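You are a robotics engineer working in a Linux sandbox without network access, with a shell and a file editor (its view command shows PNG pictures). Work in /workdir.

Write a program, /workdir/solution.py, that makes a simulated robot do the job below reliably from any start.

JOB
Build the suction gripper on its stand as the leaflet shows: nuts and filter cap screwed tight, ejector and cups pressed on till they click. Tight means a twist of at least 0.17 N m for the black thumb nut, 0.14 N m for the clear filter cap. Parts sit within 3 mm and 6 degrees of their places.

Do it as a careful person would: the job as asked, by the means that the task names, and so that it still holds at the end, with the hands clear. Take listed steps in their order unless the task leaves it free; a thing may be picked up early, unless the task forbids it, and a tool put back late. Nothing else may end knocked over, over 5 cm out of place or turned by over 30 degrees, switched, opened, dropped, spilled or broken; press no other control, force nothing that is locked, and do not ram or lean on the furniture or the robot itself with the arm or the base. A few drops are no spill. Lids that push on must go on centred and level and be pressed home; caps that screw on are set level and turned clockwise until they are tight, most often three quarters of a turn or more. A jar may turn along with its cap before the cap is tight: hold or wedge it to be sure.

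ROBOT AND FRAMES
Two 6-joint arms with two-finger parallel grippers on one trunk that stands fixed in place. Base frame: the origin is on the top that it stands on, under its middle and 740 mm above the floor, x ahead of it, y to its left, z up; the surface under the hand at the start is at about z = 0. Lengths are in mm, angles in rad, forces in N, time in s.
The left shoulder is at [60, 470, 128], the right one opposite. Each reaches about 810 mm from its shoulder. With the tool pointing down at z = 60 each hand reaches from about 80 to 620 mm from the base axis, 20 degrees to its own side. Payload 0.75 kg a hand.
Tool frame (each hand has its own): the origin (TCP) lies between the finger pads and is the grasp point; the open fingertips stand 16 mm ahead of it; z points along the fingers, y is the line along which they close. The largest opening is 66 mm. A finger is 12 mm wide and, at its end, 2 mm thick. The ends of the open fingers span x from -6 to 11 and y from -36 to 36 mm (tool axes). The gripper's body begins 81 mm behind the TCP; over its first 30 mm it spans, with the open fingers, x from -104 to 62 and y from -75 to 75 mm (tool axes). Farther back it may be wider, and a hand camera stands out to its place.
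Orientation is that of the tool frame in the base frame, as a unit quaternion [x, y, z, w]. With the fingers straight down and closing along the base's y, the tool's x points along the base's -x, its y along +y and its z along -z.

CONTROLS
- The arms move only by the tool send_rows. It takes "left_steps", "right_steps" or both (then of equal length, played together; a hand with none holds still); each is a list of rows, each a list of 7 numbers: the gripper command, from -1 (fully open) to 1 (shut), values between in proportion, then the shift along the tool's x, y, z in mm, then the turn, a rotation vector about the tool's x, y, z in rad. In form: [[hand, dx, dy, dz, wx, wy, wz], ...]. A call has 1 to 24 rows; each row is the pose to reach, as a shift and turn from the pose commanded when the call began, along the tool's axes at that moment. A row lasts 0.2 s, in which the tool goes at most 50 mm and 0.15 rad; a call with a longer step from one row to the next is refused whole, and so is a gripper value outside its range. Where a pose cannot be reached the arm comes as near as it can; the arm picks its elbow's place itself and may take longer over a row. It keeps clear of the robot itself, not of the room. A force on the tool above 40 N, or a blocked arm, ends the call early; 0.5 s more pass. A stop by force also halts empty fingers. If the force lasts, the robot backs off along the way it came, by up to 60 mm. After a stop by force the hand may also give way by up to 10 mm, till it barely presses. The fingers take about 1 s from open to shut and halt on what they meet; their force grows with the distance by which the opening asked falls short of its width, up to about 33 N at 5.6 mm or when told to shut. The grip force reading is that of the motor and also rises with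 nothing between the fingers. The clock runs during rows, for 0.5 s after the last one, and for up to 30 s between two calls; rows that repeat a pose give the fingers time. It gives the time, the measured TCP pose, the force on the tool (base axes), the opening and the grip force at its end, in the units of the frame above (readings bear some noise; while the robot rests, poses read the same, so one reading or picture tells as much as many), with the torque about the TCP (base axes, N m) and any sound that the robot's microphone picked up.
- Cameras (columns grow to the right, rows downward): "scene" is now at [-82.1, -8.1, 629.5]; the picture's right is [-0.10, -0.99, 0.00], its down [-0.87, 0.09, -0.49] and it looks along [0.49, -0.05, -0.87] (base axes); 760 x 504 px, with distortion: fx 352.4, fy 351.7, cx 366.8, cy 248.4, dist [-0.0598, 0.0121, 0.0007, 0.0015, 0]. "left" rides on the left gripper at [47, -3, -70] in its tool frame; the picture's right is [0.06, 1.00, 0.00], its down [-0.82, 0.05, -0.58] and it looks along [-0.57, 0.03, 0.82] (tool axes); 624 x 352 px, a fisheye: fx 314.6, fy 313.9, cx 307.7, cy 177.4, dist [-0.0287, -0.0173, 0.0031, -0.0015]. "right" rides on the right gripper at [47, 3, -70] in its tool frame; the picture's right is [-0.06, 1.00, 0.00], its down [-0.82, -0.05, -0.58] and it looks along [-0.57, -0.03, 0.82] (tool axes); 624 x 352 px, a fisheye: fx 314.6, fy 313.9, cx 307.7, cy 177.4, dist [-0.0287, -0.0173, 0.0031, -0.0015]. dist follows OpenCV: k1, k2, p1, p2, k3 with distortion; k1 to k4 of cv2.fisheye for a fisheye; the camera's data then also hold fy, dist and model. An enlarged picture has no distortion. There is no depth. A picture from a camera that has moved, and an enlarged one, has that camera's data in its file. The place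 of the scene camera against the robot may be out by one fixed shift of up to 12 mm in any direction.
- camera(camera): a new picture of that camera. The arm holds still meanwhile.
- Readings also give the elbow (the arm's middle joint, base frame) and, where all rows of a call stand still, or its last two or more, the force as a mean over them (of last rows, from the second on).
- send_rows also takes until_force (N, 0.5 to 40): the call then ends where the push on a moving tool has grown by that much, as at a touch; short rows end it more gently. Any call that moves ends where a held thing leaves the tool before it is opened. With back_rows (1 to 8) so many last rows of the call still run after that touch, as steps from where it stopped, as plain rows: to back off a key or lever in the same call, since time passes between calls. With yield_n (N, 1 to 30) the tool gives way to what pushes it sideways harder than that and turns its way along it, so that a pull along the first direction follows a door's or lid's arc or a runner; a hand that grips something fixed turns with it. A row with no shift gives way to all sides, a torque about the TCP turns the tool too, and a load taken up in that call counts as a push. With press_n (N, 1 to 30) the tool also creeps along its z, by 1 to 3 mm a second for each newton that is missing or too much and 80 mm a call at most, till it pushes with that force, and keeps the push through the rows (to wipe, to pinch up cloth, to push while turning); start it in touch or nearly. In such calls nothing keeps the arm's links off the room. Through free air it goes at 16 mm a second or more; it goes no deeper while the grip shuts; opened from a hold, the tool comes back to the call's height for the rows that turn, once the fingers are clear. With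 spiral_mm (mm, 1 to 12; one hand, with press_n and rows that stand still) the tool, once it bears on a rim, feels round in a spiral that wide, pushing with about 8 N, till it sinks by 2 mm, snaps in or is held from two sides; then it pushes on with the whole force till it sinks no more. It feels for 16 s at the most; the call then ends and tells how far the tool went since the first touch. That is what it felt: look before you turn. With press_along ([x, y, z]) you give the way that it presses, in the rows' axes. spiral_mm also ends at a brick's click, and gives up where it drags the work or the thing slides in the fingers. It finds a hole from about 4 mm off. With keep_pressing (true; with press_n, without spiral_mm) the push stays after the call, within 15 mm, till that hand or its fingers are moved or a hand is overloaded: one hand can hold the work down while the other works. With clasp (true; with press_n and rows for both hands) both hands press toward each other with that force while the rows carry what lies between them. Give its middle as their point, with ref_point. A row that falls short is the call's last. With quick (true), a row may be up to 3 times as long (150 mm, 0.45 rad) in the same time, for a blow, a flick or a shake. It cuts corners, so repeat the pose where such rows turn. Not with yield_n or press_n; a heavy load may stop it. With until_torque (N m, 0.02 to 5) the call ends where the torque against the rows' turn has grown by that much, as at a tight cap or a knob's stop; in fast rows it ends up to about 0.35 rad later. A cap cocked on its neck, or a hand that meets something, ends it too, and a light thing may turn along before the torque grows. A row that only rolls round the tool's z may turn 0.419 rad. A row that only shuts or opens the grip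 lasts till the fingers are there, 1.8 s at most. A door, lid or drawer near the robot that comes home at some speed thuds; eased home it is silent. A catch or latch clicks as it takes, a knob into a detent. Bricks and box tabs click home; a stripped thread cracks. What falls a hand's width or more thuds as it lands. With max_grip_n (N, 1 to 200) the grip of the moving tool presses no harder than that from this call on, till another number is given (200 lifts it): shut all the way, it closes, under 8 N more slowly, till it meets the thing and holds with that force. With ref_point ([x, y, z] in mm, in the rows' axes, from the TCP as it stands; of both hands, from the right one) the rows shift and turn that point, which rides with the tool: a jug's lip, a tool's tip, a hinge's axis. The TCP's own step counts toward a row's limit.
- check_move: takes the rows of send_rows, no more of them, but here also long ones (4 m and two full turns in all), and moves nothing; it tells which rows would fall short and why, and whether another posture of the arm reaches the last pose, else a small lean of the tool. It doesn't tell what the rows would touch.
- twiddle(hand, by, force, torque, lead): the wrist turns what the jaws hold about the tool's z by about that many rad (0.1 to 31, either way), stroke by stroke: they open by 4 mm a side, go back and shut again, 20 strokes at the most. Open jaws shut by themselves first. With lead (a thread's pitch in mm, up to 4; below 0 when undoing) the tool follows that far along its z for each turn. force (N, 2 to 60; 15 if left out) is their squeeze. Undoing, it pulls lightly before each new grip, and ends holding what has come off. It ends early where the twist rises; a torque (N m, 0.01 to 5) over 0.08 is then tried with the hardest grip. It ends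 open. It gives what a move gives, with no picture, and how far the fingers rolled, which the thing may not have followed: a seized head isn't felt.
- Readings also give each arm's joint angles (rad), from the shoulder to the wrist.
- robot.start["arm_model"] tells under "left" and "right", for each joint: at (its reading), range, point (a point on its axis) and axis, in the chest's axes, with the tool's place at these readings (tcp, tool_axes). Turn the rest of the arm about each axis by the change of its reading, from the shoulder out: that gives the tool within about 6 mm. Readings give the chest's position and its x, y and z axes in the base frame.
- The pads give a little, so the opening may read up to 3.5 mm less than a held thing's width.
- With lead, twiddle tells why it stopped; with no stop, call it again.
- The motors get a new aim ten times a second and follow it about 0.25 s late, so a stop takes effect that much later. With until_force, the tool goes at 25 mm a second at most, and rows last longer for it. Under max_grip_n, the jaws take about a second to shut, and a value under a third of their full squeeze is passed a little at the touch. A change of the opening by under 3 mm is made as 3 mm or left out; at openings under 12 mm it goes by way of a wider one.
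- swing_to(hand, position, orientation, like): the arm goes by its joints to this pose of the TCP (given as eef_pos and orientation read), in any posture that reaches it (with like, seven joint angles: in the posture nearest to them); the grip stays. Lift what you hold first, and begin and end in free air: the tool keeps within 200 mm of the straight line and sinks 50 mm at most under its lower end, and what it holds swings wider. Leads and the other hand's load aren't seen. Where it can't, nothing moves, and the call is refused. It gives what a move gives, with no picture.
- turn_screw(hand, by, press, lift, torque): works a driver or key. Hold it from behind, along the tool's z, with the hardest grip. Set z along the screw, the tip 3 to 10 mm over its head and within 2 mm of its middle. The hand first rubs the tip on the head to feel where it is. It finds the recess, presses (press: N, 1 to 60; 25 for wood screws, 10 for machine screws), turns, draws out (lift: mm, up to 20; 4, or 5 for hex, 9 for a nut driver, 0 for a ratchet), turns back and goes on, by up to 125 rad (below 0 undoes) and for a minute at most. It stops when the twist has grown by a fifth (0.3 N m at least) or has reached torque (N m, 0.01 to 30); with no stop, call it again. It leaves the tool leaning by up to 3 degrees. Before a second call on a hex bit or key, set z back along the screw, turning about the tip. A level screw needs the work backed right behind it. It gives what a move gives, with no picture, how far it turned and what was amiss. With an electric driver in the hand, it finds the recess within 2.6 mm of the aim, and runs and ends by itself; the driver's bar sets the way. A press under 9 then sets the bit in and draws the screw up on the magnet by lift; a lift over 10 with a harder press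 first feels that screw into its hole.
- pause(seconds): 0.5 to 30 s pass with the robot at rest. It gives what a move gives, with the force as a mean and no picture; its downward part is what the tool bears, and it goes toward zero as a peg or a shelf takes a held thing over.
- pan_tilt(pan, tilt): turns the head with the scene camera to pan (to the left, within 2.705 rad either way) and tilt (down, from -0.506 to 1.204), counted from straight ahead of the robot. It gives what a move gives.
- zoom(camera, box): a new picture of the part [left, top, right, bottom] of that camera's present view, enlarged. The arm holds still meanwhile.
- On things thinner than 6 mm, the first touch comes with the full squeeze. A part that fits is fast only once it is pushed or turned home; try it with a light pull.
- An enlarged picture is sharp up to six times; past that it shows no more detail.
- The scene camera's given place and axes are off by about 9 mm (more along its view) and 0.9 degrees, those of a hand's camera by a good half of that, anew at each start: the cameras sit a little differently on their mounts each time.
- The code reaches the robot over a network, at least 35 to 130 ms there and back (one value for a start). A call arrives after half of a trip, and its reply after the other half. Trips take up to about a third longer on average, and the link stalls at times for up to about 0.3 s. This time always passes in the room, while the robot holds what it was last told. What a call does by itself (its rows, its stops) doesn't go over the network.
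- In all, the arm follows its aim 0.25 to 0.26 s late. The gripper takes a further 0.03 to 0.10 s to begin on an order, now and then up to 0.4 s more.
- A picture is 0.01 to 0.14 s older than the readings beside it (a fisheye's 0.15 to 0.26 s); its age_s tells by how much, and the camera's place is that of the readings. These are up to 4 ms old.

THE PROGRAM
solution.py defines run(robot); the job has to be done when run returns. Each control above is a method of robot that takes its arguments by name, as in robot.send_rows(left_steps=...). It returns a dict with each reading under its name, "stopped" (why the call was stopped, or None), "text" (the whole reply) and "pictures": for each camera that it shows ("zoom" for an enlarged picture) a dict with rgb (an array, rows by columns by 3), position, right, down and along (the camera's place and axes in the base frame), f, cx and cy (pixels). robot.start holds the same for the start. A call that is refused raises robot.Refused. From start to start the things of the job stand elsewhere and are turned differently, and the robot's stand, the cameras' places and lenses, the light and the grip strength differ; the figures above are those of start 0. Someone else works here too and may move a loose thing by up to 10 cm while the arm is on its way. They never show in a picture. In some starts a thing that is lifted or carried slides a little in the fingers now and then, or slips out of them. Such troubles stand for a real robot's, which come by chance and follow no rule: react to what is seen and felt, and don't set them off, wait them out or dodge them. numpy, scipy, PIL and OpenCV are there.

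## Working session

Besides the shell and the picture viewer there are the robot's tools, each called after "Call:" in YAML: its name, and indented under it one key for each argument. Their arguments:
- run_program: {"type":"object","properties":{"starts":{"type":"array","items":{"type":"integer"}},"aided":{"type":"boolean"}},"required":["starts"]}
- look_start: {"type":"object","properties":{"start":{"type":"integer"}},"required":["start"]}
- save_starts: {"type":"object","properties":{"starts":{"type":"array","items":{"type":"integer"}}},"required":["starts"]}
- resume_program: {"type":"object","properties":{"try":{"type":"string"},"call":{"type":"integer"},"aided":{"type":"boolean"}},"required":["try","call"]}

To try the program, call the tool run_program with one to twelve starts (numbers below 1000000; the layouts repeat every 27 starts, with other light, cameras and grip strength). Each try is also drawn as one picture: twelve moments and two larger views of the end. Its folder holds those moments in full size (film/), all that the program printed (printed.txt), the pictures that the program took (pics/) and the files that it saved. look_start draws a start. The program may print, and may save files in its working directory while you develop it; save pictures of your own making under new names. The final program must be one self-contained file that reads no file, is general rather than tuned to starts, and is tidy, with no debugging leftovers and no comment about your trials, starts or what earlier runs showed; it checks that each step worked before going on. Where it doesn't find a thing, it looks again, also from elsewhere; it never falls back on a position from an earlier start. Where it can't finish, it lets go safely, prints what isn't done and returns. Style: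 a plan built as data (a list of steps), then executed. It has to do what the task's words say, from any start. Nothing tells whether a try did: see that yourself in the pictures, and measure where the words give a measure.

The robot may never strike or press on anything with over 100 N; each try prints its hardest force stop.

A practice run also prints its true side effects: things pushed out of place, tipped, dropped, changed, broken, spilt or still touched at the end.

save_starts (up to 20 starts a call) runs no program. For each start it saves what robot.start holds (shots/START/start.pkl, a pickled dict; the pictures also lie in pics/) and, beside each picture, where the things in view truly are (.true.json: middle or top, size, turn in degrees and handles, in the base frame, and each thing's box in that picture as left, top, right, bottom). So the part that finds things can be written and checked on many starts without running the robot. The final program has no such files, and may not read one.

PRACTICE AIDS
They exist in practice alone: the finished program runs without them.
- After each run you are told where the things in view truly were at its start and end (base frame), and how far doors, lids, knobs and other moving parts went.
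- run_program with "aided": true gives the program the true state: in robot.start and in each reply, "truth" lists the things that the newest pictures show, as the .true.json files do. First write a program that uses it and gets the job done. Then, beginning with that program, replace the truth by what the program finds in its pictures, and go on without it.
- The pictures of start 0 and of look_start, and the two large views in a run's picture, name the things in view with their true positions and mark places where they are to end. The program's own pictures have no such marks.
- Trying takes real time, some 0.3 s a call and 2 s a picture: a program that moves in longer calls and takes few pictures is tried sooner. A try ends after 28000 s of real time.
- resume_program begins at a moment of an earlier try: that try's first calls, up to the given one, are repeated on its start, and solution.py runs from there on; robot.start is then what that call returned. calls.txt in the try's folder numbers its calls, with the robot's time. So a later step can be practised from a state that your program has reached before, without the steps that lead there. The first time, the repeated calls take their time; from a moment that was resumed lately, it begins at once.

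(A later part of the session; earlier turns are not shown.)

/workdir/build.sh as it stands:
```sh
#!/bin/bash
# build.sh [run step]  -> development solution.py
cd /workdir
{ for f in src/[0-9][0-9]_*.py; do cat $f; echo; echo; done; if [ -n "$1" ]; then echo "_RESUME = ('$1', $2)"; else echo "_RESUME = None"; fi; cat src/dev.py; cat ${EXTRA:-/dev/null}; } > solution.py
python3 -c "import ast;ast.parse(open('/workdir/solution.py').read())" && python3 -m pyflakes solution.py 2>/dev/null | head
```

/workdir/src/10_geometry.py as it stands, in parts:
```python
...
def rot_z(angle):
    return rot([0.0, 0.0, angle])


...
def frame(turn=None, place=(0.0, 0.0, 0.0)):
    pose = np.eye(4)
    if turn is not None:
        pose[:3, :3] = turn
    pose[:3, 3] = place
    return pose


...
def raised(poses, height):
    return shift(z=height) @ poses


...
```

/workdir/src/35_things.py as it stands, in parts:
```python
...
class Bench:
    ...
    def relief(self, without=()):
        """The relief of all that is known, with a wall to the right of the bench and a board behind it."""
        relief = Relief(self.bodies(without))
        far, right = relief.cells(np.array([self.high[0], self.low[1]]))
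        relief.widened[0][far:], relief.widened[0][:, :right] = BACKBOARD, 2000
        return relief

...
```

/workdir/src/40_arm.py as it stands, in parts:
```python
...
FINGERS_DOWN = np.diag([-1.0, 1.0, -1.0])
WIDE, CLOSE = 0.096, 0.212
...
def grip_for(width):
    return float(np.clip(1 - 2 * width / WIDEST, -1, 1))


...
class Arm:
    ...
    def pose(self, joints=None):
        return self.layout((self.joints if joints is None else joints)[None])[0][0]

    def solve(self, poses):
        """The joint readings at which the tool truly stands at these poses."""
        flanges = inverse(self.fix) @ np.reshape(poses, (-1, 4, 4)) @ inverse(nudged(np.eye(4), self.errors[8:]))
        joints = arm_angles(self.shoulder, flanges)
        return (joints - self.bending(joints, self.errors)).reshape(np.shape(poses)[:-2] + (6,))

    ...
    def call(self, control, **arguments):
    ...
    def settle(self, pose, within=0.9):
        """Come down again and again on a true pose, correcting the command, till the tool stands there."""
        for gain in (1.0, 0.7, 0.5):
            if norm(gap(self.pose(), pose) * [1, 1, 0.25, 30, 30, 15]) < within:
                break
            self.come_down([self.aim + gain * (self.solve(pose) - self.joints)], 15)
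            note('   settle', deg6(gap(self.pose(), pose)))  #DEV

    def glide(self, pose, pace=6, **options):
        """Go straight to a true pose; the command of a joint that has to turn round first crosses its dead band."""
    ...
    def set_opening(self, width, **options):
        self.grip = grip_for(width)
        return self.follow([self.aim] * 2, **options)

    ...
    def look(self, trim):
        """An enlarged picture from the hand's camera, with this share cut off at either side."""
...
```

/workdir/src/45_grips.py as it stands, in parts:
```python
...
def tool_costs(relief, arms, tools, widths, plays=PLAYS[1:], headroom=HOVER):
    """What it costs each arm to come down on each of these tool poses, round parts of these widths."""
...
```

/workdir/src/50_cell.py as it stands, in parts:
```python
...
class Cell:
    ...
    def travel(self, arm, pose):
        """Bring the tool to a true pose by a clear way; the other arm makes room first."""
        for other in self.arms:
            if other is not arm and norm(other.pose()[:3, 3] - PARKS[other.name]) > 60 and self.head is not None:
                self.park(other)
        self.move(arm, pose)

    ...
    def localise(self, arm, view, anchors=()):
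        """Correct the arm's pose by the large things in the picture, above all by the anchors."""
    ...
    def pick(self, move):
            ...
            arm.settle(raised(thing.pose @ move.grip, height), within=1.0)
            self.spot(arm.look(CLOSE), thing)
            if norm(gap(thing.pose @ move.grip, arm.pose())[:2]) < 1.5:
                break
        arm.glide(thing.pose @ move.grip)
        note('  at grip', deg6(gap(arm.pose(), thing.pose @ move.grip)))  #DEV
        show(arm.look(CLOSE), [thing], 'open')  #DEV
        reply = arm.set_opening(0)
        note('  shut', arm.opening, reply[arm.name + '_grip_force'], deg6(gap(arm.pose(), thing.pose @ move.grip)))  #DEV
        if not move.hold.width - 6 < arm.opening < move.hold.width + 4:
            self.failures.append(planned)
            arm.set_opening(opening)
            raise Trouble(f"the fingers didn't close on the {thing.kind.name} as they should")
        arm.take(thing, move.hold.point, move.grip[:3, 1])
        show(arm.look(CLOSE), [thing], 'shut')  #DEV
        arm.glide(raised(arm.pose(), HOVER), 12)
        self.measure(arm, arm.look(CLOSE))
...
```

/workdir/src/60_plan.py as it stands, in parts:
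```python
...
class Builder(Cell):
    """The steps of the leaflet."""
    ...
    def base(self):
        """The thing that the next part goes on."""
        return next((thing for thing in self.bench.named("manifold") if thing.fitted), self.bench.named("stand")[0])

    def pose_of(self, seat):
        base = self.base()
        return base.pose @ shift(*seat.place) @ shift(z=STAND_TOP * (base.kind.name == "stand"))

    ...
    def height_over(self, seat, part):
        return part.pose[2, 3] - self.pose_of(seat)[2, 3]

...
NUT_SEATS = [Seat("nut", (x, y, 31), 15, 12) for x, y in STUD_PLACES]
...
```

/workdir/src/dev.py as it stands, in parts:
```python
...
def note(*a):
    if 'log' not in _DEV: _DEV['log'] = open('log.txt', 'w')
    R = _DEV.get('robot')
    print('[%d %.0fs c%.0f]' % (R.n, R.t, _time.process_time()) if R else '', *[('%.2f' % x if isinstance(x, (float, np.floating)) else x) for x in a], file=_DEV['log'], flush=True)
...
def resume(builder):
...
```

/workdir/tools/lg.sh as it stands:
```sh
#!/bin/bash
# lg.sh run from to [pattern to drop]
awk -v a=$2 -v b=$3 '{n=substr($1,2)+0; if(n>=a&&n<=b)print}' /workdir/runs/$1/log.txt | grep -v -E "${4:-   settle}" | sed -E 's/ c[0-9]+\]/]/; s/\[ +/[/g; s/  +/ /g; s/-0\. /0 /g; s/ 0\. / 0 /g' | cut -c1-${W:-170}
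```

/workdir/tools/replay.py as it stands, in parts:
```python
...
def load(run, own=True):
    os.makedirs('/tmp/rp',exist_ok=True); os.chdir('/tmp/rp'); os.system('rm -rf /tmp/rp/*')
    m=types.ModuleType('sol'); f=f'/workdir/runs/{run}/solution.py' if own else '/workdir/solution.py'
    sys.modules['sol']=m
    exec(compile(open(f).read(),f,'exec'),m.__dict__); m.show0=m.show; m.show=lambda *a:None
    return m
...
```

```bash
cd /workdir && tools/lg.sh 022_start5 0 999 "localise|refind|settle" | cut -c1-260
```

```text
[395 0s] resumed left [-0.9 -0.7 -2.7 0.2 0.5 0 ]
[395 0s] resumed right [0.6 -0.1 -0.2 0 0.1 0 ]
[397 682s] move right cost 3.72 [296. -38. 130.] [0. 2.6 15.9 1.6 -0.9 0 ]
[407 699s] at [-0.4 -0.1 0.2 -0.3 0.1 0.1] [61.2 30.8 73. -0.6 78.6 -134.2]
[408 700s] shut [0.1 -0.4 -0.2 -0.1 0.2 0.1] [61.1 30.7 73.2 -0.4 78.4 -134.4] 22.40 [-1.2, 0.4, 3.0] [-0.09, -0.06, -0.05] None
[409 704s] turn [0.5 -0.6 -1.1 0 0 77.4] [61.1 30.6 73.6 -0.5 77.9 148.3] 22.40 [-0.9, 0.0, 2.2] [0.12, -0.09, 0.04] None
[410 705s] open [0.7 -1. -1.3 -0.2 0 77.1] [61.1 30.6 73.6 -0.7 77.9 148.7] 32.50 [-0.4, -1.1, 0.0] [0.02, 0.02, 0.01] None
[411 705s] nut [0 0.2 5.6 -1. 0.1 0 ]
[412 705s] truth [('black thumb nut', None, None), ('black thumb nut', None, None)]
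[413 709s] back [0.2 -2.3 -2.6 -0.4 0.6 13.8] [61. 30.7 73.7 -0.6 78.2 -148.1] 32.50 [-0.9, 0.0, 1.6] [0.01, 0.03, -0.03] None
[414 710s] shut [-0.9 -0.8 -2.9 -0.2 0.6 14.7] [61.2 30.7 73.6 -0.5 78. -148.8] 22.40 [-0.9, 1.4, 2.0] [0.03, 0.05, -0.07] None
[415 715s] turn [0.7 -1.4 -3.7 0.1 0.7 77.4] [61. 30.8 73.6 -0.5 77.9 148.3] 22.40 [-0.9, 0.6, 5.3] [0.04, 0.05, 0.09] None
[416 716s] open [0 -1.1 -3.8 0.3 0.8 77.1] [61. 30.8 73.7 -0.3 77.9 148.5] 32.20 [-0.7, -0.2, 0.4] [0.03, 0.01, 0.0] None
[417 716s] nut [-0.4 0.1 4.5 -1.1 0.4 0 ]
[418 716s] truth [('black thumb nut', None, None), ('black thumb nut', None, None)]
[419 720s] back [0.8 -2.9 -4.5 -0.7 0.5 14.4] [61. 30.9 73.6 -0.9 78.2 -148.5] 32.20 [-0.5, -1.2, -0.2] [0.01, 0.01, -0.01] None
[420 721s] shut [-0.7 -0.6 -4.8 -0.2 0.5 14.6] [61.1 30.9 73.6 -0.5 77.8 -148.8] 22.40 [-0.6, 2.4, 0.7] [0.03, 0.04, -0.02] None
[421 726s] turn [0.1 -1.2 -5.2 0 0.7 77.6] [61. 31. 73.6 -0.5 77.9 148.1] 22.40 [-0.6, 1.2, 0.1] [0.15, -0.04, 0.07] None
[422 727s] open [-0.1 -1.7 -5.3 0 0.9 77.1] [61. 31. 73.6 -0.5 78. 148.7] 32.50 [0.1, 0.6, -0.4] [0.01, -0.01, 0.02] None
[423 727s] nut [-0.1 0.1 3.9 -1.6 0.5 0 ]
[424 727s] truth [('black thumb nut', None, None), ('black thumb nut', None, None)]
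[425 731s] back [0.8 -3.1 -5.6 -0.8 0.7 14.5] [61. 31. 73.7 -0.8 78.2 -148.7] 32.50 [-1.3, -0.7, 0.2] [-0.04, -0.03, -0.04] None
[426 732s] shut [-0.9 -0.7 -5.7 -0.3 0.8 14.6] [61.2 31. 73.7 -0.4 77.8 -148.7] 22.40 [-1.4, 0.8, 0.8] [0.0, 0.03, -0.02] None
[427 737s] turn [0.3 -1.3 -6.1 0.1 0.8 77.5] [61. 31. 73.8 -0.5 77.7 148.2] 22.40 [1.2, 1.3, -0.5] [0.06, 0.0, 0.07] None
[428 738s] open [-0.1 -2.3 -6. -0.1 1.3 77. ] [61. 31.1 73.6 -0.5 78.3 148.7] 32.50 [-0.8, -1.0, -0.1] [0.0, -0.03, 0.07] None
[429 738s] nut [0 0.1 2.9 -1.3 0.1 0 ]
[430 738s] truth [('black thumb nut', None, None), ('black thumb nut', None, None)]
[431 742s] back [0.3 -3.1 -6.9 -0.7 0.9 13.7] [61. 31. 73.9 -0.6 78. -148.1] 32.50 [0.8, -1.1, 0.3] [0.01, 0.03, -0.03] None
[432 743s] shut [-0.9 -1. -6.7 -0.2 0.8 14.7] [61.2 31. 73.9 -0.4 77.6 -148.9] 22.60 [-1.3, 0.8, -0.3] [0.1, 0.04, -0.04] None
[433 747s] turn [0.8 -1.8 -7.5 0 1. 77.4] [61. 31.2 73.7 -0.5 77.8 148.2] 22.60 [0.2, 1.8, -0.2] [0.1, 0.0, 0.03] None
[434 748s] open [1. -3.2 -7.3 -0.4 1.2 77. ] [61. 31.2 73.7 -0.8 78.1 148.8] 32.50 [-0.7, -0.5, 0.1] [0.03, 0.03, 0.02] None
[435 748s] nut [-0.2 -0.1 2. -1.6 0.7 0 ]
[436 748s] truth [('black thumb nut', None, None), ('black thumb nut', None, None)]
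[437 752s] back [0.3 -3. -7.5 -0.9 0.8 14. ] [61. 31.2 73.8 -0.7 78.1 -148.3] 32.50 [-1.4, -0.3, -0.9] [0.0, -0.01, -0.01] None
[438 753s] shut [-1.5 -1. -7.5 -0.5 0.8 14.7] [61.2 31.2 73.8 -0.5 77.8 -148.9] 22.60 [0.1, 2.2, -0.8] [0.08, 0.1, 0.01] None
[439 758s] turn [0.1 -2. -8.2 -0.1 1.2 77.4] [61. 31.3 73.7 -0.5 77.9 148.3] 22.60 [1.0, 1.7, -0.5] [0.12, 0.01, 0.06] None
[440 759s] open [0.5 -1.9 -8.2 -0.2 1. 76.9] [61. 31.3 73.7 -0.6 77.8 148.8] 31.70 [1.1, 0.7, -0.4] [-0.01, 0.03, 0.04] None
[441 759s] nut [0 -0.2 1.1 -2. 0.3 0 ]
[442 759s] truth [('black thumb nut', None, None), ('black thumb nut', None, None)]
[443 763s] back [0.3 -3.3 -7.9 -1.1 1. 14.2] [61. 31.3 73.7 -0.7 78.3 -148.6] 31.70 [0.4, 0.1, 0.2] [-0.02, -0.02, -0.03] None
[444 764s] shut [-2. -1.1 -7.7 -0.8 1. 15. ] [61.3 31.3 73.7 -0.5 78.1 -149.1] 22.90 [-0.3, -0.4, -0.3] [0.21, 0.1, 0.01] None
[445 768s] turn [0.7 -2.6 -8.1 -0.2 1.2 77.2] [60.9 31.2 73.8 -0.5 77.9 148.4] 22.90 [0.7, -0.3, 0.8] [0.07, 0.07, 0.03] None
[446 769s] open [1. -2.6 -8.1 -0.2 1.2 76.9] [60.9 31.2 73.8 -0.6 77.9 148.7] 31.70 [1.4, 1.0, 0.0] [0.0, 0.04, 0.03] None
[447 769s] nut [-0.2 -0.2 0.2 -2.1 0.2 0 ]
[448 769s] truth [('black thumb nut', None, None), ('black thumb nut', None, None)]
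[449 773s] back [0.9 -2.4 -7.9 -0.7 0.8 14. ] [60.9 31.3 73.6 -0.7 78. -148.4] 31.70 [0.1, 0.6, 0.2] [-0.03, 0.0, -0.02] None
[450 774s] shut [-1.3 -0.7 -8.1 -0.3 0.9 14.7] [61.1 31.2 73.8 -0.3 77.7 -149. ] 22.60 [-0.5, 1.5, 0.2] [0.13, 0.1, -0.03] None
[451 777s] STOPPED send_rows stopped in row 9 (right hand): the torque grew by the amount asked; the commanded pose is now the measured one
[451 777s] TEXT send_rows stopped in row 9 (right hand): the torque grew by the amount asked; the commanded pose is now the measured one
[451 777s] turn [-0.3 -0.7 -8.1 -0.8 0 -112. ] [61.1 31.3 73.7 -0.6 77.6 -22.3] 22.40 [0.0, 0.1, 0.8] [-0.06, 0.0, -0.35] stopped in row 9 (right hand): the torque grew b
[452 778s] pause [-0.3 -0.7 -8.1 -0.8 0 -111.6] [61.1 31.3 73.7 -0.5 77.6 -22.7] 22.10 [0.5, 0.2, 0.8] [-0.08, 0.12, -0.19] None
[453 779s] STOPPED send_rows stopped in row 3 (right hand): the torque grew by the amount asked; the commanded pose is now the measured one
[453 779s] TEXT send_rows stopped in row 3 (right hand): the torque grew by the amount asked; the commanded pose is now the measured one
[453 779s] more 0.1 [-0.3 -0.8 -8. -0.8 -0.2 -113.5] [61.1 31.2 73.8 -0.7 77.6 -20.8] 22.10 [1.1, 0.1, 0.3] [-0.08, -0.06, -0.3] stopped in row 3 (right hand): the torque
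[454 780s] pause [-0.3 -0.8 -8. -0.8 -0.2 -113.2] [61.1 31.2 73.8 -0.7 77.6 -21. ] 22.10 [-1.2, 0.5, -0.3] [-0.07, -0.13, -0.19] None
[455 781s] STOPPED send_rows stopped in row 3 (right hand): the torque grew by the amount asked; the commanded pose is now the measured one
[455 781s] TEXT send_rows stopped in row 3 (right hand): the torque grew by the amount asked; the commanded pose is now the measured one
[455 781s] more 0.2 [-0.4 -1. -8. -0.8 -0.4 -115.6] [61.2 31.3 73.7 -0.8 77.7 -18.5] 22.40 [0.6, 0.0, 0.1] [-0.03, -0.05, -0.25] stopped in row 3 (right hand): the torque
[456 782s] pause [-0.4 -1. -8. -0.8 -0.4 -115.3] [61.2 31.3 73.7 -0.8 77.7 -18.8] 22.10 [0.9, 0.6, 1.6] [-0.1, -0.15, -0.14] None
[457 784s] STOPPED send_rows stopped in row 4 (right hand): the torque grew by the amount asked; the commanded pose is now the measured one
[457 784s] TEXT send_rows stopped in row 4 (right hand): the torque grew by the amount asked; the commanded pose is now the measured one
[457 784s] more 0.3 [-0.2 -0.8 -8. -0.6 -0.5 -118.2] [61.2 31.3 73.7 -1. 77.6 -15.9] 22.40 [0.0, -1.3, 1.0] [-0.01, -0.03, -0.22] stopped in row 4 (right hand): the torqu
[458 785s] pause [-0.2 -0.9 -8. -0.6 -0.4 -117.9] [61.2 31.2 73.8 -0.9 77.6 -16.2] 22.10 [0.2, 0.6, 1.4] [-0.11, -0.12, -0.13] None
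[459 786s] STOPPED send_rows stopped in row 3 (right hand): the torque grew by the amount asked; the commanded pose is now the measured one
[459 786s] TEXT send_rows stopped in row 3 (right hand): the torque grew by the amount asked; the commanded pose is now the measured one
[459 786s] more 0.3 [-0.6 -1.1 -7.9 -0.7 -0.8 -120.4] [61.3 31.3 73.6 -1.1 77.9 -13.5] 22.40 [0.7, 0.2, 0.2] [-0.01, 0.0, -0.18] stopped in row 3 (right hand): the torque
[460 787s] open [-0.3 -1.2 -8. -0.6 -0.8 -120. ] [61.3 31.3 73.7 -1.2 77.7 -13.9] 32.20 [0.3, -0.8, -0.9] [0.02, -0.02, -0.03] None
[461 787s] nut [-0.3 -0.6 0.3 -2.6 1.5 0 ]
[462 787s] truth [('black thumb nut', None, None), ('black thumb nut', None, None)]
[464 794s] move right cost 0.81 [380. -400. 250.] [2.3 1.9 1.7 1.3 -0.6 0.6]
[465 799s] move left cost 2.01 [297. 84. 132.] [5.6 0.1 1.8 0.2 -0.8 -0.1]
[473 810s] at [-1.3 -0.2 -0.2 -0.1 0.2 0.2] [-57. 21.8 86.8 -4.4 71.8 -144.3]
[474 812s] shut [-1.9 0.6 -0.5 0 0.2 0.2] [-57.1 21.7 87. -4.3 71.8 -144.4] 22.60 [1.4, -0.7, 5.2] [0.08, 0.05, 0.03] None
[475 816s] turn [-2.5 0.6 -1.1 0.5 0.1 67.7] [-57. 21.7 87. -4.3 71.9 148.1] 22.40 [-0.2, -0.4, 2.0] [0.17, -0.09, 0.05] None
[476 817s] open [-2.2 0.8 -1.2 0.5 0 67.4] [-57. 21.7 87. -4.2 71.9 148.4] 32.20 [-0.8, -0.3, -0.1] [-0.01, 0.01, 0.05] None
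[477 817s] nut [0.5 0.2 5.7 0.3 0.8 0 ]
[478 817s] truth [('black thumb nut', None, None), ('black thumb nut', None, None)]
[479 821s] back [-1. 0.8 -4.3 0.1 0.4 3.6] [-57.1 22. 87.2 -4.4 71.7 -148.6] 32.20 [0.3, 0.1, 0.1] [-0.04, 0.0, -0.06] None
[480 822s] shut [-0.9 1.3 -4.3 0.2 0.4 4.3] [-57.1 22. 87.2 -4.3 71.8 -149.3] 22.60 [0.4, 0.6, -0.1] [-0.06, 0.05, -0.08] None
[481 826s] turn [-1.4 0.8 -5.3 0.5 0.2 66.8] [-57.1 22. 87.3 -4.3 71.6 148.2] 22.40 [0.0, -1.7, -0.2] [0.01, -0.09, 0.07] None
[482 828s] open [-1.5 0.9 -5.3 0.5 0.2 66.3] [-57.1 22. 87.3 -4.3 71.6 148.7] 32.50 [0.9, 0.0, 0.3] [-0.02, -0.04, 0.01] None
[483 828s] nut [0.4 0.2 4.6 -0.3 0.9 0 ]
[484 828s] truth [('black thumb nut', None, None), ('black thumb nut', None, None)]
[485 832s] back [-1.3 1. -5.6 0.2 0.5 3.4] [-57.1 22.1 87.3 -4.4 71.6 -148.5] 32.50 [0.5, -0.4, 0.8] [0.06, -0.04, -0.02] None
[486 833s] shut [-0.7 1.1 -5.7 0.2 0.5 4. ] [-57. 22.1 87.2 -4.4 71.6 -148.9] 22.60 [1.3, 0.1, 1.1] [0.04, -0.05, -0.03] None
[487 837s] turn [-0.8 0.5 -6.1 0.5 0.2 67.1] [-57. 22.1 87.3 -4.3 71.5 147.9] 22.60 [0.8, -2.1, -0.2] [-0.08, -0.12, 0.02] None
[488 838s] open [-1.9 1.9 -6. 1. 0.2 66.6] [-57.1 22.1 87.3 -4.3 72. 148.4] 32.50 [-1.2, 0.8, 0.5] [0.01, -0.01, 0.02] None
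[489 838s] nut [0.5 0 4.2 -0.4 1.1 0 ]
[490 838s] truth [('black thumb nut', None, None), ('black thumb nut', None, None)]
[491 842s] back [-1.6 1.4 -5.7 0.5 0.5 3.5] [-57.1 22.1 87.3 -4.3 71.8 -148.6] 32.50 [0.8, -0.2, 0.8] [-0.01, 0.0, 0.03] None
[492 843s] shut [-0.6 1.5 -5.7 0.5 0.4 4.1] [-57. 22.2 87.2 -4.2 71.8 -149.1] 22.60 [1.6, -0.7, 0.6] [0.0, -0.01, 0.02] None
[493 848s] turn [-1.8 0.5 -6.7 0.7 0 66.7] [-57.2 22.2 87.4 -4.2 71.5 148.1] 22.60 [-0.1, -0.7, 0.0] [0.02, -0.11, 0.09] None
[494 849s] open [-2. 0.9 -6.7 0.9 0 66.2] [-57.2 22.2 87.3 -4.2 71.7 148.6] 31.70 [-0.4, -0.5, 0.2] [-0.02, -0.04, 0.03] None
[495 849s] nut [0.3 0.1 3.1 -0.3 1.1 0 ]
[496 849s] truth [('black thumb nut', None, None), ('black thumb nut', None, None)]
[497 853s] back [-2.4 1.8 -6.7 0.7 0.8 3.4] [-57.1 22.2 87.3 -4.4 71.9 -148.4] 31.70 [-0.1, 0.9, -0.1] [0.01, -0.02, -0.02] None
[498 854s] shut [-0.9 2. -6.5 0.6 0.5 4. ] [-57. 22.2 87.3 -4.2 71.7 -148.9] 22.90 [0.8, -0.5, 1.3] [0.07, 0.02, -0.09] None
[499 858s] turn [-2.2 0.5 -6.6 0.9 0 66.8] [-57.2 22.2 87.2 -4.2 71.7 148.1] 22.90 [-0.4, 1.3, -0.6] [-0.14, -0.09, 0.04] None
[500 859s] open [-2.3 0.6 -6.6 1. 0 66.3] [-57.2 22.3 87.1 -4.2 71.9 148.6] 31.70 [0.6, -0.3, 1.0] [0.04, 0.0, 0.01] None
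[501 859s] nut [0.3 0.2 2.3 0.4 1.3 0 ]
[502 859s] truth [('black thumb nut', None, None), ('black thumb nut', None, None)]
[503 863s] back [-1.9 1.1 -6.8 0.8 0.6 3.4] [-57.2 22.3 87.1 -4.2 72. -148.6] 31.70 [-0.9, -0.7, -0.3] [0.02, 0.05, -0.01] None
[504 864s] shut [-0.5 1.6 -6.9 0.5 0.6 4. ] [-57. 22.2 87.2 -4.3 71.7 -148.9] 22.90 [1.2, -0.6, -0.1] [0.07, -0.13, -0.06] None
[505 869s] turn [-1.2 0.6 -7.1 0.9 0 67.2] [-57.1 22.3 87.3 -4.1 71.6 147.7] 22.90 [0.5, -1.6, 0.3] [-0.18, -0.1, 0.04] None
[506 870s] open [-1.9 1.6 -7.1 1.3 0 66.8] [-57.2 22.3 87.2 -4.1 72. 148.1] 31.70 [-0.6, -0.2, -1.1] [-0.01, -0.05, 0.03] None
[507 870s] nut [0.3 0 1.5 -0.1 1.6 0 ]
[508 870s] truth [('black thumb nut', None, None), ('black thumb nut', None, None)]
[509 874s] back [-2.3 0.4 -7.1 0.6 0.7 3.4] [-57.1 22.3 87.2 -4.4 71.8 -148.3] 31.70 [1.0, -0.6, -0.7] [-0.04, -0.01, -0.01] None
[510 875s] shut [-1. 1. -7. 0.5 0.6 4. ] [-57. 22.3 87.3 -4.3 71.6 -148.8] 22.60 [0.7, -1.7, -0.3] [-0.01, -0.15, -0.08] None
[511 879s] turn [-1.6 0 -7.4 0.9 0.1 66.9] [-57.1 22.3 87.3 -4.2 71.5 148.1] 22.60 [-1.0, -0.6, 0.0] [-0.16, -0.07, 0.06] None
[512 880s] open [-2.1 0.8 -7.1 1.2 0.1 66.5] [-57.1 22.3 87.2 -4.2 71.9 148.5] 32.50 [-0.5, 0.9, -0.9] [0.02, -0.03, 0.03] None
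[513 880s] nut [0.5 0.3 0.9 1.2 1.1 0 ]
[514 880s] truth [('black thumb nut', None, None), ('black thumb nut', None, None)]
[515 884s] back [-2.2 1.1 -7.1 0.8 0.8 3.3] [-57.1 22.4 87.1 -4.4 72. -148.2] 32.50 [-0.2, 0.0, -0.2] [-0.06, 0.03, 0.01] None
[516 885s] shut [-1.3 1.4 -6.9 0.7 0.5 3.8] [-57.1 22.2 87.3 -4.1 71.8 -148.8] 22.40 [0.3, -0.7, -0.9] [0.02, -0.13, -0.03] None
[517 887s] STOPPED send_rows stopped in row 8 (left hand): the torque grew by the amount asked; the commanded pose is now the measured one
[517 887s] TEXT send_rows stopped in row 8 (left hand): the torque grew by the amount asked; the commanded pose is now the measured one
[517 887s] turn [0. -0.8 -7.3 -0.6 0.8 -99.2] [-57. 22.4 87.1 -4.5 71.5 -45.4] 22.40 [-0.8, 0.6, 2.9] [-0.02, 0.05, -0.35] stopped in row 8 (left hand): the torque grew b
[518 888s] pause [0. -0.8 -7.4 -0.6 0.8 -98.5] [-57. 22.4 87.1 -4.5 71.5 -46.1] 22.10 [0.6, 0.1, 2.4] [-0.03, 0.06, -0.22] None
[519 889s] STOPPED send_rows stopped in row 3 (left hand): the torque grew by the amount asked; the commanded pose is now the measured one
[519 889s] TEXT send_rows stopped in row 3 (left hand): the torque grew by the amount asked; the commanded pose is now the measured one
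[519 889s] more 0.1 [-0.1 -0.4 -7.3 -0.6 0.9 -99.9] [-56.9 22.4 87.1 -4.6 71.6 -44.7] 22.10 [-1.1, 1.3, 0.8] [-0.07, -0.04, -0.25] stopped in row 3 (left hand): the torqu
[520 890s] pause [-0.1 -0.4 -7.3 -0.6 0.9 -99.7] [-56.9 22.4 87.1 -4.5 71.6 -45. ] 22.10 [0.3, 1.0, -0.4] [-0.07, -0.03, -0.12] None
[521 892s] STOPPED send_rows stopped in row 3 (left hand): the torque grew by the amount asked; the commanded pose is now the measured one
[521 892s] TEXT send_rows stopped in row 3 (left hand): the torque grew by the amount asked; the commanded pose is now the measured one
[521 892s] more 0.2 [0.4 -0.5 -7.3 -0.7 0.8 -101.7] [-56.9 22.4 87.1 -4.6 71.5 -42.9] 22.10 [-1.0, 0.6, -0.5] [-0.06, -0.03, -0.24] stopped in row 3 (left hand): the torq
[522 893s] pause [0.3 -0.5 -7.3 -0.7 0.8 -101.4] [-56.9 22.4 87.1 -4.6 71.5 -43.2] 22.10 [-0.1, 0.8, 0.0] [-0.11, -0.01, -0.14] None
[523 894s] STOPPED send_rows stopped in row 4 (left hand): the torque grew by the amount asked; the commanded pose is now the measured one
[523 894s] TEXT send_rows stopped in row 4 (left hand): the torque grew by the amount asked; the commanded pose is now the measured one
[523 894s] more 0.3 [0.5 -0.6 -7. -0.8 0.8 -104.6] [-56.8 22.4 87. -4.7 71.6 -39.9] 22.40 [-0.1, 0.4, 0.2] [0.0, -0.02, -0.2] stopped in row 4 (left hand): the torque gre
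[524 895s] pause [0.4 -0.6 -7. -0.8 0.8 -104.2] [-56.8 22.4 87.1 -4.7 71.6 -40.3] 22.10 [-1.1, 1.0, -0.2] [-0.08, 0.01, -0.13] None
[525 896s] STOPPED send_rows stopped in row 4 (left hand): the torque grew by the amount asked; the commanded pose is now the measured one
[525 896s] TEXT send_rows stopped in row 4 (left hand): the torque grew by the amount asked; the commanded pose is now the measured one
[525 896s] more 0.3 [0.5 -0.6 -7.1 -1. 0.8 -106.7] [-56.8 22.4 87. -4.8 71.6 -37.7] 22.40 [-1.5, 0.4, 0.2] [0.01, -0.04, -0.18] stopped in row 4 (left hand): the torque g
[526 897s] open [1.1 -0.3 -7.2 -0.7 0.8 -106.3] [-56.8 22.4 87.1 -4.5 71.5 -38.2] 32.20 [0.4, -0.2, 0.0] [0.04, -0.01, -0.01] None
[527 897s] nut [-0.6 0.3 0.7 1.4 2.8 0 ]
[528 897s] truth [('black thumb nut', None, None), ('black thumb nut', None, None)]
```

```bash
cd /workdir && python3 - <<'EOF'
import pickle
f=open('runs/022_start5/rec.pkl','rb'); s=pickle.load(f)
while True:
    n,name,kw,d=pickle.load(f)
    if name=='camera': print([t for t in d['truth'] if 'nut' in t['name']]); print(d.keys()); break
EOF
cat > exp/t3.py <<'EOF'
def roll(arm, angle, pace=0.4, still=0, **options):
    n = int(abs(angle) / pace) + 1
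    steps = [[arm.grip, 0, 0, 0, 0, 0, a] for a in np.linspace(0, angle, n + 1)[1:]]
    aim = arm.aim + [0, 0, 0, 0, 0, angle]
    r = arm.call('send_rows', **{arm.name + '_steps': steps + steps[-1:] * still}, **options)
    if not r['stopped']: arm.aim = aim
    return r
def truth(b, name):
    r = b.robot.camera(camera='scene')
    return [{k: v for k, v in t.items() if k not in ('name', 'box', 'size', 'size_mm')} for t in r.get('truth', []) if name in t['name']]
def _run(robot):
    b = Builder(robot); resume(b)
    for seat, grip in zip(NUT_SEATS[::-1], (200, 15)):
        part = b.seated[seat]; relief = b.bench.relief([part])
        part.pose = raised(b.pose_of(seat), b.height_over(seat, part))
        tools = np.array([part.pose @ frame(rot_z(a) @ FINGERS_DOWN, (0, 0, 10 + 12)) for a in np.arange(0, 2 * np.pi, np.pi / 12)])
        costs = tool_costs(relief, b.arms, tools, np.full(len(tools), 23.4))
        rolls = np.array([np.abs(a.solve(tools)[:, 5] + 2.4) for a in b.arms])
        side, k = np.unravel_index((costs + 1.3 * rolls).argmin(), costs.shape); arm = b.arms[side]; tool = tools[k]
        arm.grip = grip_for(32)
        b.travel(arm, raised(tool, 45))
        view = arm.look(WIDE); b.localise(arm, view, [b.base()])
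        arm.settle(raised(tool, 22)); view = arm.look(CLOSE); b.localise(arm, view, [b.base()])
        arm.settle(raised(tool, 8)); arm.glide(tool, 4)
        def rep(tag, r): note(tag, np.round(arm.joints[5] * 57.3, 2), np.round(arm.aim[5] * 57.3, 2), arm.opening, r[arm.name + '_grip_force'], r[arm.name + '_torque'], (r['stopped'] or '')[:20], [(t.get('middle_mm', t.get('middle')), t.get('turn_degrees', t.get('turn_deg'))) for t in truth(b, 'nut')] if tag != 'x' else '')
        for stroke in range(10):
            arm.set_opening(0, max_grip_n=grip)
            r = roll(arm, 2.6 - arm.aim[5], 0.4 if stroke < 6 else 0.15, until_torque=0.1); rep('turn', r)
            if r['stopped']:
                for t in range(24):
                    rep(' more', roll(arm, 0.02 if t < 16 else 0.1, 0.02, 3))
                break
            arm.set_opening(32)
            roll(arm, -2.6 - arm.aim[5])
        rep('open', arm.set_opening(32))
        arm.glide(raised(arm.pose(), 60), 10)
EOF
EXTRA=exp/t3.py ./build.sh 020_start5 10
```

```text
[{'name': 'black thumb nut', 'centre': [295.0, -40.0, 72.0], 'size': [24.0, 24.0, 15.0], 'yaw': -16.0, 'tilt': 0, 'foot_top_z': [64.0, 79.0]}, {'name': 'black thumb nut', 'centre': [295.0, 82.0, 72.0], 'size': [24.0, 24.0, 15.0], 'yaw': 140.0, 'tilt': 0, 'foot_top_z': [65.0, 80.0]}]
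dict_keys(['stopped', 'text', 'taken', 'truth', 'pictures'])
```

```bash
cd /workdir && sed -i "s/(t.get('middle_mm', t.get('middle')), t.get('turn_degrees', t.get('turn_deg')))/(t['centre'][2], t['yaw'])/" exp/t3.py && EXTRA=exp/t3.py ./build.sh 020_start5 10
```

```text
(no output)
```

Call:
resume_program:
  try: "020_start5"
  call: 395
  aided: true

```text
start 5: the program ran to its end; ended at 752 s after 39 calls; force stops 0; side effects: gr nut0 is still touched; picture: runs/023_start5/film.png
truly, at the start (base frame, mm): blue manifold middle [216.0, 270.0, 23.0], turned 48.0 degrees; keeper plate middle [400.0, 215.0, 16.0], turned -104.0 degrees; white filter middle [446.0, -490.0, 11.0], turned -97.0 degrees; brass plunger middle [358.0, -32.0, 28.0], turned 131.0 degrees; brass plunger middle [556.0, -266.0, 28.0], turned -21.0 degrees; brass plunger middle [310.0, -539.0, 28.0], turned 97.0 degrees; brass plunger middle [119.0, 12.0, 28.0], turned 123.0 degrees; black thumb nut middle [358.0, -100.0, 8.0], turned 97.0 degrees; black thumb nut middle [265.0, -38.0, 20.0], turned 93.0 degrees; clear filter cap middle [205.0, -436.0, 18.0], turned 4.0 degrees; vacuum ejector middle [452.0, -397.0, 28.0], turned -6.0 degrees; red suction cup middle [147.0, -270.0, 10.0], turned 26.0 degrees; red suction cup middle [318.0, -436.0, 10.0], turned 108.0 degrees; red suction cup middle [369.0, -248.0, 24.0], turned 85.0 degrees; red suction cup middle [405.0, -138.0, 10.0], turned 91.0 degrees; plunger holder middle [260.0, -310.0, 9.0], turned -90.0 degrees
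truly, at the end (base frame, mm): blue manifold middle [295.0, -22.0, 51.0], turned -90.0 degrees; keeper plate middle [295.0, 21.0, 55.0], turned 90.0 degrees; white filter middle [446.0, -490.0, 11.0], turned -97.0 degrees; brass plunger middle [279.0, 46.0, 64.0], turned 145.0 degrees; brass plunger middle [311.0, -4.0, 64.0], turned -9.0 degrees; brass plunger middle [279.0, -3.0, 64.0], turned -146.0 degrees; brass plunger middle [311.0, 46.0, 64.0], turned 139.0 degrees; black thumb nut middle [295.0, -40.0, 68.0], turned -59.0 degrees; black thumb nut middle [295.0, 82.0, 72.0], turned 140.0 degrees; clear filter cap middle [205.0, -436.0, 18.0], turned 4.0 degrees; vacuum ejector middle [452.0, -397.0, 28.0], turned -6.0 degrees; red suction cup middle [147.0, -270.0, 10.0], turned 26.0 degrees; red suction cup middle [318.0, -436.0, 10.0], turned 108.0 degrees; red suction cup middle [369.0, -248.0, 24.0], turned 85.0 degrees; red suction cup middle [405.0, -138.0, 10.0], turned 91.0 degrees; plunger holder middle [260.0, -310.0, 9.0], turned -90.0 degrees
ue=0.1); rep('turn', r)
  File "solution.py", line 1771, in roll
    r = arm.call('send_rows', **{arm.name + '_steps': steps + steps[-1:] * still}, **options)
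  File "solution.py", line 1012, in call
    reply = getattr(self.robot, control)(**arguments)
  File "solution.py", line 1705, in call
    r = getattr(s._r, name)(**kw); s.t = r.get('time', s.t)
           ~~~~~~~~~~~~^^
Refused: the rows must be a list of 1 to 24 entries
```

```bash
cd /workdir && tools/lg.sh 023_start5 0 999 "localise|refind|settle" | cut -c1-200
```

```text
[395 0s] resumed left [-0.9 -0.7 -2.7 0.2 0.5 0 ]
[395 0s] resumed right [0.6 -0.1 -0.2 0 0.1 0 ]
[397 682s] move right cost 3.72 [296. -38. 131.] [-0.1 1.9 15.7 1.7 -1. -0.3]
[405 694s] turn 148.28 148.98 22.40 32.90 [0.18, -0.12, 0.0] [(72.0, -15.0), (72.0, 140.0)]
[410 704s] turn 147.97 148.98 22.40 33.30 [0.2, -0.13, 0.05] [(71.0, 48.0), (73.0, 140.0)]
[415 714s] turn 148.26 148.98 22.40 33.00 [0.16, -0.05, 0.04] [(70.0, 109.0), (73.0, 140.0)]
[420 725s] turn 148.20 148.98 22.40 32.60 [0.04, 0.01, 0.07] [(69.0, 171.0), (72.0, 140.0)]
[425 735s] turn 148.24 148.98 22.60 32.80 [0.14, -0.17, 0.07] [(69.0, -127.0), (72.0, 140.0)]
[430 746s] turn 148.54 148.98 22.90 33.00 [0.12, 0.01, 0.07] [(68.0, -62.0), (72.0, 140.0)]
[434 752s] Traceback (most recent call last):
 File "solution.py", line 1765, in run
 try: _run(R)
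 ~~~~^^^
 File "solution.py", line 1794, in _run
 r = roll(arm, 2.6 - arm.aim[5], 0.4 if stroke < 6 else 0.15, until_torque=0.1); rep('turn', r)
 File "solution.py", line 1771, in roll
 r = arm.call('send_rows', **{arm.name + '_steps': steps + steps[-1:] * still}, **options)
 File "solution.py", line 1012, in call
 reply = getattr(self.robot, control)(**arguments)
 File "solution.py", line 1705, in call
 r = getattr(s._r, name)(**kw); s.t = r.get('time', s.t)
 ~~~~~~~~~~~~^^
Refused: the rows must be a list of 1 to 24 entries
```

```bash
cd /workdir && sed -i "s/r = roll(arm, 2.6 - arm.aim\[5\], 0.4 if stroke < 6 else 0.15, until_torque=0.1)/r = roll(arm, 2.6 - arm.aim[5], 0.4 if stroke < 6 else 0.23, until_torque=0.1)/" exp/t3.py && EXTRA=exp/t3.py ./build.sh 020_start5 10
```

```text
(no output)
```

Call:
resume_program:
  try: "020_start5"
  call: 395
  aided: true

```text
start 5: the program ran to its end; ended at 978 s after 196 calls; force stops 0; side effects: none; picture: runs/024_start5/film.png
truly, at the start (base frame, mm): blue manifold middle [216.0, 270.0, 23.0], turned 48.0 degrees; keeper plate middle [400.0, 215.0, 16.0], turned -104.0 degrees; white filter middle [446.0, -490.0, 11.0], turned -97.0 degrees; brass plunger middle [358.0, -32.0, 28.0], turned 131.0 degrees; brass plunger middle [556.0, -266.0, 28.0], turned -21.0 degrees; brass plunger middle [310.0, -539.0, 28.0], turned 97.0 degrees; brass plunger middle [119.0, 12.0, 28.0], turned 123.0 degrees; black thumb nut middle [358.0, -100.0, 8.0], turned 97.0 degrees; black thumb nut middle [265.0, -38.0, 20.0], turned 93.0 degrees; clear filter cap middle [205.0, -436.0, 18.0], turned 4.0 degrees; vacuum ejector middle [452.0, -397.0, 28.0], turned -6.0 degrees; red suction cup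 middle [147.0, -270.0, 10.0], turned 26.0 degrees; red suction cup middle [318.0, -436.0, 10.0], turned 108.0 degrees; red suction cup middle [369.0, -248.0, 24.0], turned 85.0 degrees; red suction cup middle [405.0, -138.0, 10.0], turned 91.0 degrees; plunger holder middle [260.0, -310.0, 9.0], turned -90.0 degrees
truly, at the end (base frame, mm): blue manifold middle [295.0, -21.0, 51.0], turned -90.0 degrees; keeper plate middle [295.0, 21.0, 55.0], turned 90.0 degrees; white filter middle [446.0, -490.0, 11.0], turned -97.0 degrees; brass plunger middle [279.0, 47.0, 64.0], turned 146.0 degrees; brass plunger middle [311.0, -3.0, 64.0], turned -9.0 degrees; brass plunger middle [279.0, -3.0, 64.0], turned -147.0 degrees; brass plunger middle [311.0, 47.0, 64.0], turned 138.0 degrees; black thumb nut middle [295.0, -39.0, 66.0], turned -120.0 degrees; black thumb nut middle [295.0, 83.0, 67.0], turned 132.0 degrees; clear filter cap middle [205.0, -436.0, 18.0], turned 4.0 degrees; vacuum ejector middle [452.0, -397.0, 28.0], turned -6.0 degrees; red suction cup middle [147.0, -270.0, 10.0], turned 26.0 degrees; red suction cup middle [318.0, -436.0, 10.0], turned 108.0 degrees; red suction cup middle [369.0, -248.0, 24.0], turned 85.0 degrees; red suction cup middle [405.0, -138.0, 10.0], turned 91.0 degrees; keeper rest middle [399.0, 216.0, 6.0], turned -104.0 degrees
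```

```bash
cd /workdir && tools/lg.sh 024_start5 0 999 "localise|refind|settle" | cut -c1-200
```

```text
[395 0s] resumed left [-0.9 -0.7 -2.7 0.2 0.5 0 ]
[395 0s] resumed right [0.6 -0.1 -0.2 0 0.1 0 ]
[397 682s] move right cost 3.72 [296. -38. 131.] [-0.3 3.2 17.2 1.7 -1. 0.1]
[406 697s] turn 148.54 148.98 22.10 33.10 [0.14, 0.02, 0.09] [(72.0, -14.0), (72.0, 140.0)]
[411 708s] turn 148.29 148.98 22.40 33.10 [0.07, 0.1, 0.01] [(71.0, 49.0), (72.0, 140.0)]
[416 718s] turn 148.12 148.98 22.40 32.70 [0.16, 0.03, 0.08] [(70.0, 111.0), (72.0, 140.0)]
[421 729s] turn 148.33 148.98 22.60 32.90 [0.06, 0.13, 0.03] [(69.0, 175.0), (73.0, 140.0)]
[426 740s] turn 148.21 148.98 22.90 33.00 [0.11, 0.12, 0.06] [(68.0, -120.0), (72.0, 140.0)]
[431 751s] turn 148.38 148.98 22.60 33.20 [0.0, 0.07, 0.06] [(68.0, -53.0), (72.0, 140.0)]
[436 764s] turn 148.61 148.98 22.40 33.00 [0.1, 0.06, 0.07] [(67.0, 15.0), (72.0, 140.0)]
[440 774s] STOPPED send_rows stopped in row 11 (right hand): the torque grew by the amount asked; the commanded pose is now the measured one
[440 774s] TEXT send_rows stopped in row 11 (right hand): the torque grew by the amount asked; the commanded pose is now the measured one
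[441 774s] turn -32.70 -32.70 22.40 33.50 [-0.1, 0.0, -0.17] stopped in row 11 (r [(67.0, -101.0), (73.0, 140.0)]
[443 776s] more -32.79 -31.56 22.40 33.00 [-0.05, 0.19, 0.1] [(67.0, -101.0), (72.0, 140.0)]
[445 778s] more -31.77 -30.41 22.40 33.30 [0.13, -0.11, 0.18] [(67.0, -102.0), (72.0, 140.0)]
[447 780s] more -30.68 -29.26 22.40 32.30 [-0.02, 0.07, 0.16] [(67.0, -103.0), (72.0, 140.0)]
[449 781s] more -29.99 -28.12 22.40 32.80 [-0.06, -0.16, 0.2] [(67.0, -104.0), (72.0, 140.0)]
[451 783s] more -28.80 -26.97 22.40 32.70 [-0.02, -0.21, 0.22] [(67.0, -105.0), (72.0, 140.0)]
[453 785s] more -27.49 -25.83 22.40 33.10 [-0.08, -0.19, 0.25] [(67.0, -106.0), (72.0, 140.0)]
[455 786s] more -26.58 -24.68 22.40 32.70 [-0.03, -0.15, 0.24] [(67.0, -107.0), (72.0, 139.0)]
[457 788s] more -25.07 -23.53 22.40 33.20 [0.16, 0.0, 0.19] [(67.0, -108.0), (73.0, 139.0)]
[459 790s] more -24.12 -22.39 22.40 33.60 [-0.04, -0.12, 0.28] [(67.0, -109.0), (72.0, 139.0)]
[461 791s] more -22.97 -21.24 22.40 32.90 [0.0, 0.17, 0.24] [(67.0, -110.0), (72.0, 139.0)]
[463 793s] more -21.71 -20.10 22.40 32.70 [-0.03, -0.08, 0.27] [(67.0, -111.0), (72.0, 139.0)]
[465 795s] more -20.92 -18.95 22.40 33.20 [-0.01, -0.14, 0.3] [(67.0, -112.0), (72.0, 139.0)]
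[467 796s] more -19.71 -17.80 22.40 32.60 [-0.12, -0.11, 0.28] [(67.0, -113.0), (72.0, 139.0)]
[469 798s] more -18.63 -16.66 22.40 32.80 [-0.07, -0.12, 0.27] [(67.0, -113.0), (72.0, 139.0)]
[471 800s] more -17.49 -15.51 22.40 33.20 [-0.11, -0.18, 0.3] [(67.0, -114.0), (72.0, 139.0)]
[473 802s] more -16.12 -14.37 22.40 33.10 [0.13, 0.1, 0.3] [(67.0, -115.0), (72.0, 139.0)]
[475 804s] more -10.34 -8.64 22.40 33.00 [-0.12, -0.21, 0.36] [(67.0, -118.0), (72.0, 139.0)]
[477 807s] more -4.48 -2.91 22.90 33.30 [0.02, 0.06, 0.32] [(67.0, -119.0), (72.0, 139.0)]
[479 809s] more 1.35 2.82 22.90 33.60 [0.05, -0.01, 0.28] [(66.0, -119.0), (72.0, 139.0)]
[481 812s] more 7.27 8.55 22.60 32.80 [-0.06, -0.05, 0.19] [(66.0, -119.0), (72.0, 139.0)]
[483 814s] more 12.80 14.28 22.40 33.00 [-0.11, -0.12, 0.14] [(66.0, -120.0), (72.0, 139.0)]
[485 816s] more 18.29 20.01 22.40 33.20 [0.06, 0.07, 0.3] [(66.0, -120.0), (72.0, 139.0)]
[487 819s] more 24.10 25.74 22.60 33.30 [0.23, 0.05, 0.3] [(67.0, -120.0), (73.0, 139.0)]
[489 822s] more 29.87 31.47 22.90 32.70 [-0.06, 0.03, 0.26] [(66.0, -121.0), (72.0, 139.0)]
[491 823s] open 30.44 31.18 31.70 0.10 [0.05, 0.01, 0.02] [(66.0, -121.0), (72.0, 139.0)]
[493 830s] move right cost 0.81 [380. -400. 250.] [0.9 0.9 1.4 1.5 -0.3 0.4]
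[494 834s] move left cost 2.01 [297. 84. 133.] [4.7 1. 1.2 0.4 -0.7 -0.1]
[505 853s] turn 147.74 148.98 22.60 16.10 [0.12, -0.04, 0.05] [(66.0, -121.0), (72.0, -153.0)]
[510 863s] turn 147.85 148.98 22.90 12.50 [0.02, -0.05, 0.05] [(66.0, -120.0), (71.0, -91.0)]
[515 874s] turn 147.98 148.98 23.10 16.10 [0.11, -0.09, 0.06] [(66.0, -120.0), (70.0, -28.0)]
[520 884s] turn 147.88 148.98 23.10 15.90 [-0.01, -0.04, 0.05] [(66.0, -120.0), (69.0, 35.0)]
[525 894s] turn 147.89 148.98 23.10 16.20 [0.1, -0.08, 0.01] [(67.0, -120.0), (68.0, 99.0)]
[530 904s] turn 148.10 148.98 22.90 16.10 [0.12, 0.02, 0.05] [(66.0, -120.0), (68.0, 164.0)]
[535 917s] turn 147.88 148.98 22.60 15.40 [0.03, -0.02, 0.04] [(67.0, -120.0), (67.0, -130.0)]
[539 927s] STOPPED send_rows stopped in row 8 (left hand): the torque grew by the amount asked; the commanded pose is now the measured one
[539 927s] TEXT send_rows stopped in row 8 (left hand): the torque grew by the amount asked; the commanded pose is now the measured one
[540 927s] turn -60.62 -60.62 22.60 13.00 [-0.09, 0.04, -0.14] stopped in row 8 (le [(67.0, -120.0), (67.0, 141.0)]
[542 929s] more -60.70 -59.47 22.60 13.00 [-0.1, 0.03, 0.08] [(66.0, -120.0), (67.0, 141.0)]
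[544 930s] more -59.74 -58.33 22.60 12.50 [0.06, 0.0, 0.12] [(66.0, -120.0), (67.0, 140.0)]
[546 932s] more -58.36 -57.18 22.60 13.30 [-0.03, -0.06, 0.16] [(66.0, -120.0), (67.0, 139.0)]
[548 934s] more -57.38 -56.03 22.60 12.60 [-0.08, -0.12, 0.16] [(66.0, -120.0), (67.0, 139.0)]
[550 935s] more -56.07 -54.89 22.60 12.30 [0.08, -0.06, 0.12] [(66.0, -120.0), (67.0, 138.0)]
[552 937s] more -55.60 -53.74 22.60 12.70 [-0.05, -0.02, 0.21] [(66.0, -120.0), (67.0, 137.0)]
[554 939s] more -53.71 -52.60 22.60 13.00 [-0.2, 0.07, 0.08] [(66.0, -120.0), (67.0, 136.0)]
[556 941s] more -53.06 -51.45 22.90 13.50 [-0.14, 0.03, 0.18] [(66.0, -120.0), (67.0, 136.0)]
[558 942s] more -51.64 -50.30 22.90 13.00 [0.0, 0.02, 0.21] [(66.0, -120.0), (67.0, 135.0)]
[560 944s] more -50.68 -49.16 22.90 13.30 [-0.11, 0.03, 0.2] [(66.0, -120.0), (67.0, 134.0)]
[562 946s] more -48.94 -48.01 22.90 13.10 [-0.07, 0.06, 0.09] [(66.0, -120.0), (67.0, 134.0)]
[564 947s] more -48.24 -46.87 22.90 13.00 [-0.17, 0.05, 0.16] [(66.0, -120.0), (67.0, 134.0)]
[566 949s] more -47.04 -45.72 22.90 13.90 [-0.07, 0.05, 0.18] [(66.0, -120.0), (67.0, 134.0)]
[568 951s] more -45.75 -44.57 22.90 13.60 [-0.01, -0.07, 0.12] [(66.0, -120.0), (67.0, 133.0)]
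[570 952s] more -45.23 -43.43 22.90 13.70 [-0.1, 0.07, 0.18] [(66.0, -120.0), (67.0, 133.0)]
[572 954s] more -43.45 -42.28 23.10 13.90 [-0.09, -0.03, 0.16] [(66.0, -120.0), (67.0, 133.0)]
[574 957s] more -37.79 -36.55 23.10 13.90 [0.02, -0.05, 0.05] [(66.0, -120.0), (67.0, 133.0)]
[576 959s] more -32.32 -30.82 23.10 14.20 [-0.02, 0.01, 0.07] [(66.0, -120.0), (67.0, 133.0)]
[578 962s] more -26.24 -25.09 22.90 13.30 [-0.06, 0.03, 0.11] [(66.0, -120.0), (67.0, 133.0)]
[580 964s] more -20.67 -19.36 22.60 13.10 [-0.11, 0.1, 0.2] [(66.0, -120.0), (67.0, 133.0)]
[582 966s] more -14.74 -13.63 22.90 14.00 [-0.03, -0.07, 0.17] [(66.0, -120.0), (67.0, 133.0)]
[584 969s] more -9.42 -7.90 23.10 14.80 [-0.05, 0.11, 0.14] [(66.0, -120.0), (67.0, 133.0)]
[586 972s] more -3.34 -2.17 23.10 14.20 [0.01, 0.06, 0.07] [(66.0, -120.0), (67.0, 132.0)]
[588 974s] more 2.29 3.56 22.90 13.40 [0.0, 0.04, 0.09] [(66.0, -120.0), (67.0, 132.0)]
[590 975s] open 2.57 3.32 32.00 0.00 [0.01, -0.01, 0.01] [(66.0, -120.0), (67.0, 132.0)]
```

```bash
cd /workdir && grep -h "heard" runs/*/log.txt | sed 's/.*TEXT//' | cut -c1-160 | sort | uniq -c | sort -rn | head; python3 - <<'EOF'
import pickle,glob
for r in ['020_start3','020_start0']:
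    f=open('runs/%s/rec.pkl'%r,'rb'); s=pickle.load(f)
    try:
        while True:
            n,name,kw,d=pickle.load(f)
            if 'heard' in d['text']: print(n,{k:v for k,v in d.items() if not k.startswith(('left','right','chest','text'))}); break
    except EOFError: pass
import numpy as np
for s in range(14):
    try:
        import json
        t=json.load(open('shots/%d/pics/000_scene.true.json'%s))
        t=t if isinstance(t,list) else t.get('things',t)
        print(s,[(x['name'],x.get('centre'),x.get('yaw')) for x in t if 'stand' in x['name']])
    except Exception as e: print(s,e)
EOF
ls shots; ls runs | tail -30
```

```text
      1  send_rows heard: thud / stopped in row 15 (right hand): the held thing left the tool; the commanded pose is now the measured one
0 []
1 []
2 []
3 []
4 []
5 []
6 []
7 []
8 []
9 []
10 []
11 []
12 []
13 []
0
1
10
11
12
13
2
3
4
5
6
7
8
9
011_start4
011_start9
012_start0
013_start0
013_start1
013_start11
013_start12
013_start13
013_start2
013_start3
013_start4
013_start5
013_start6
013_start8
013_start9
014_start0
014_start3
015_start0
016_start3
017_start3
018_start3
019_start3
020_start0
020_start3
020_start4
020_start5
021_start5
022_start5
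023_start5
024_start5
```

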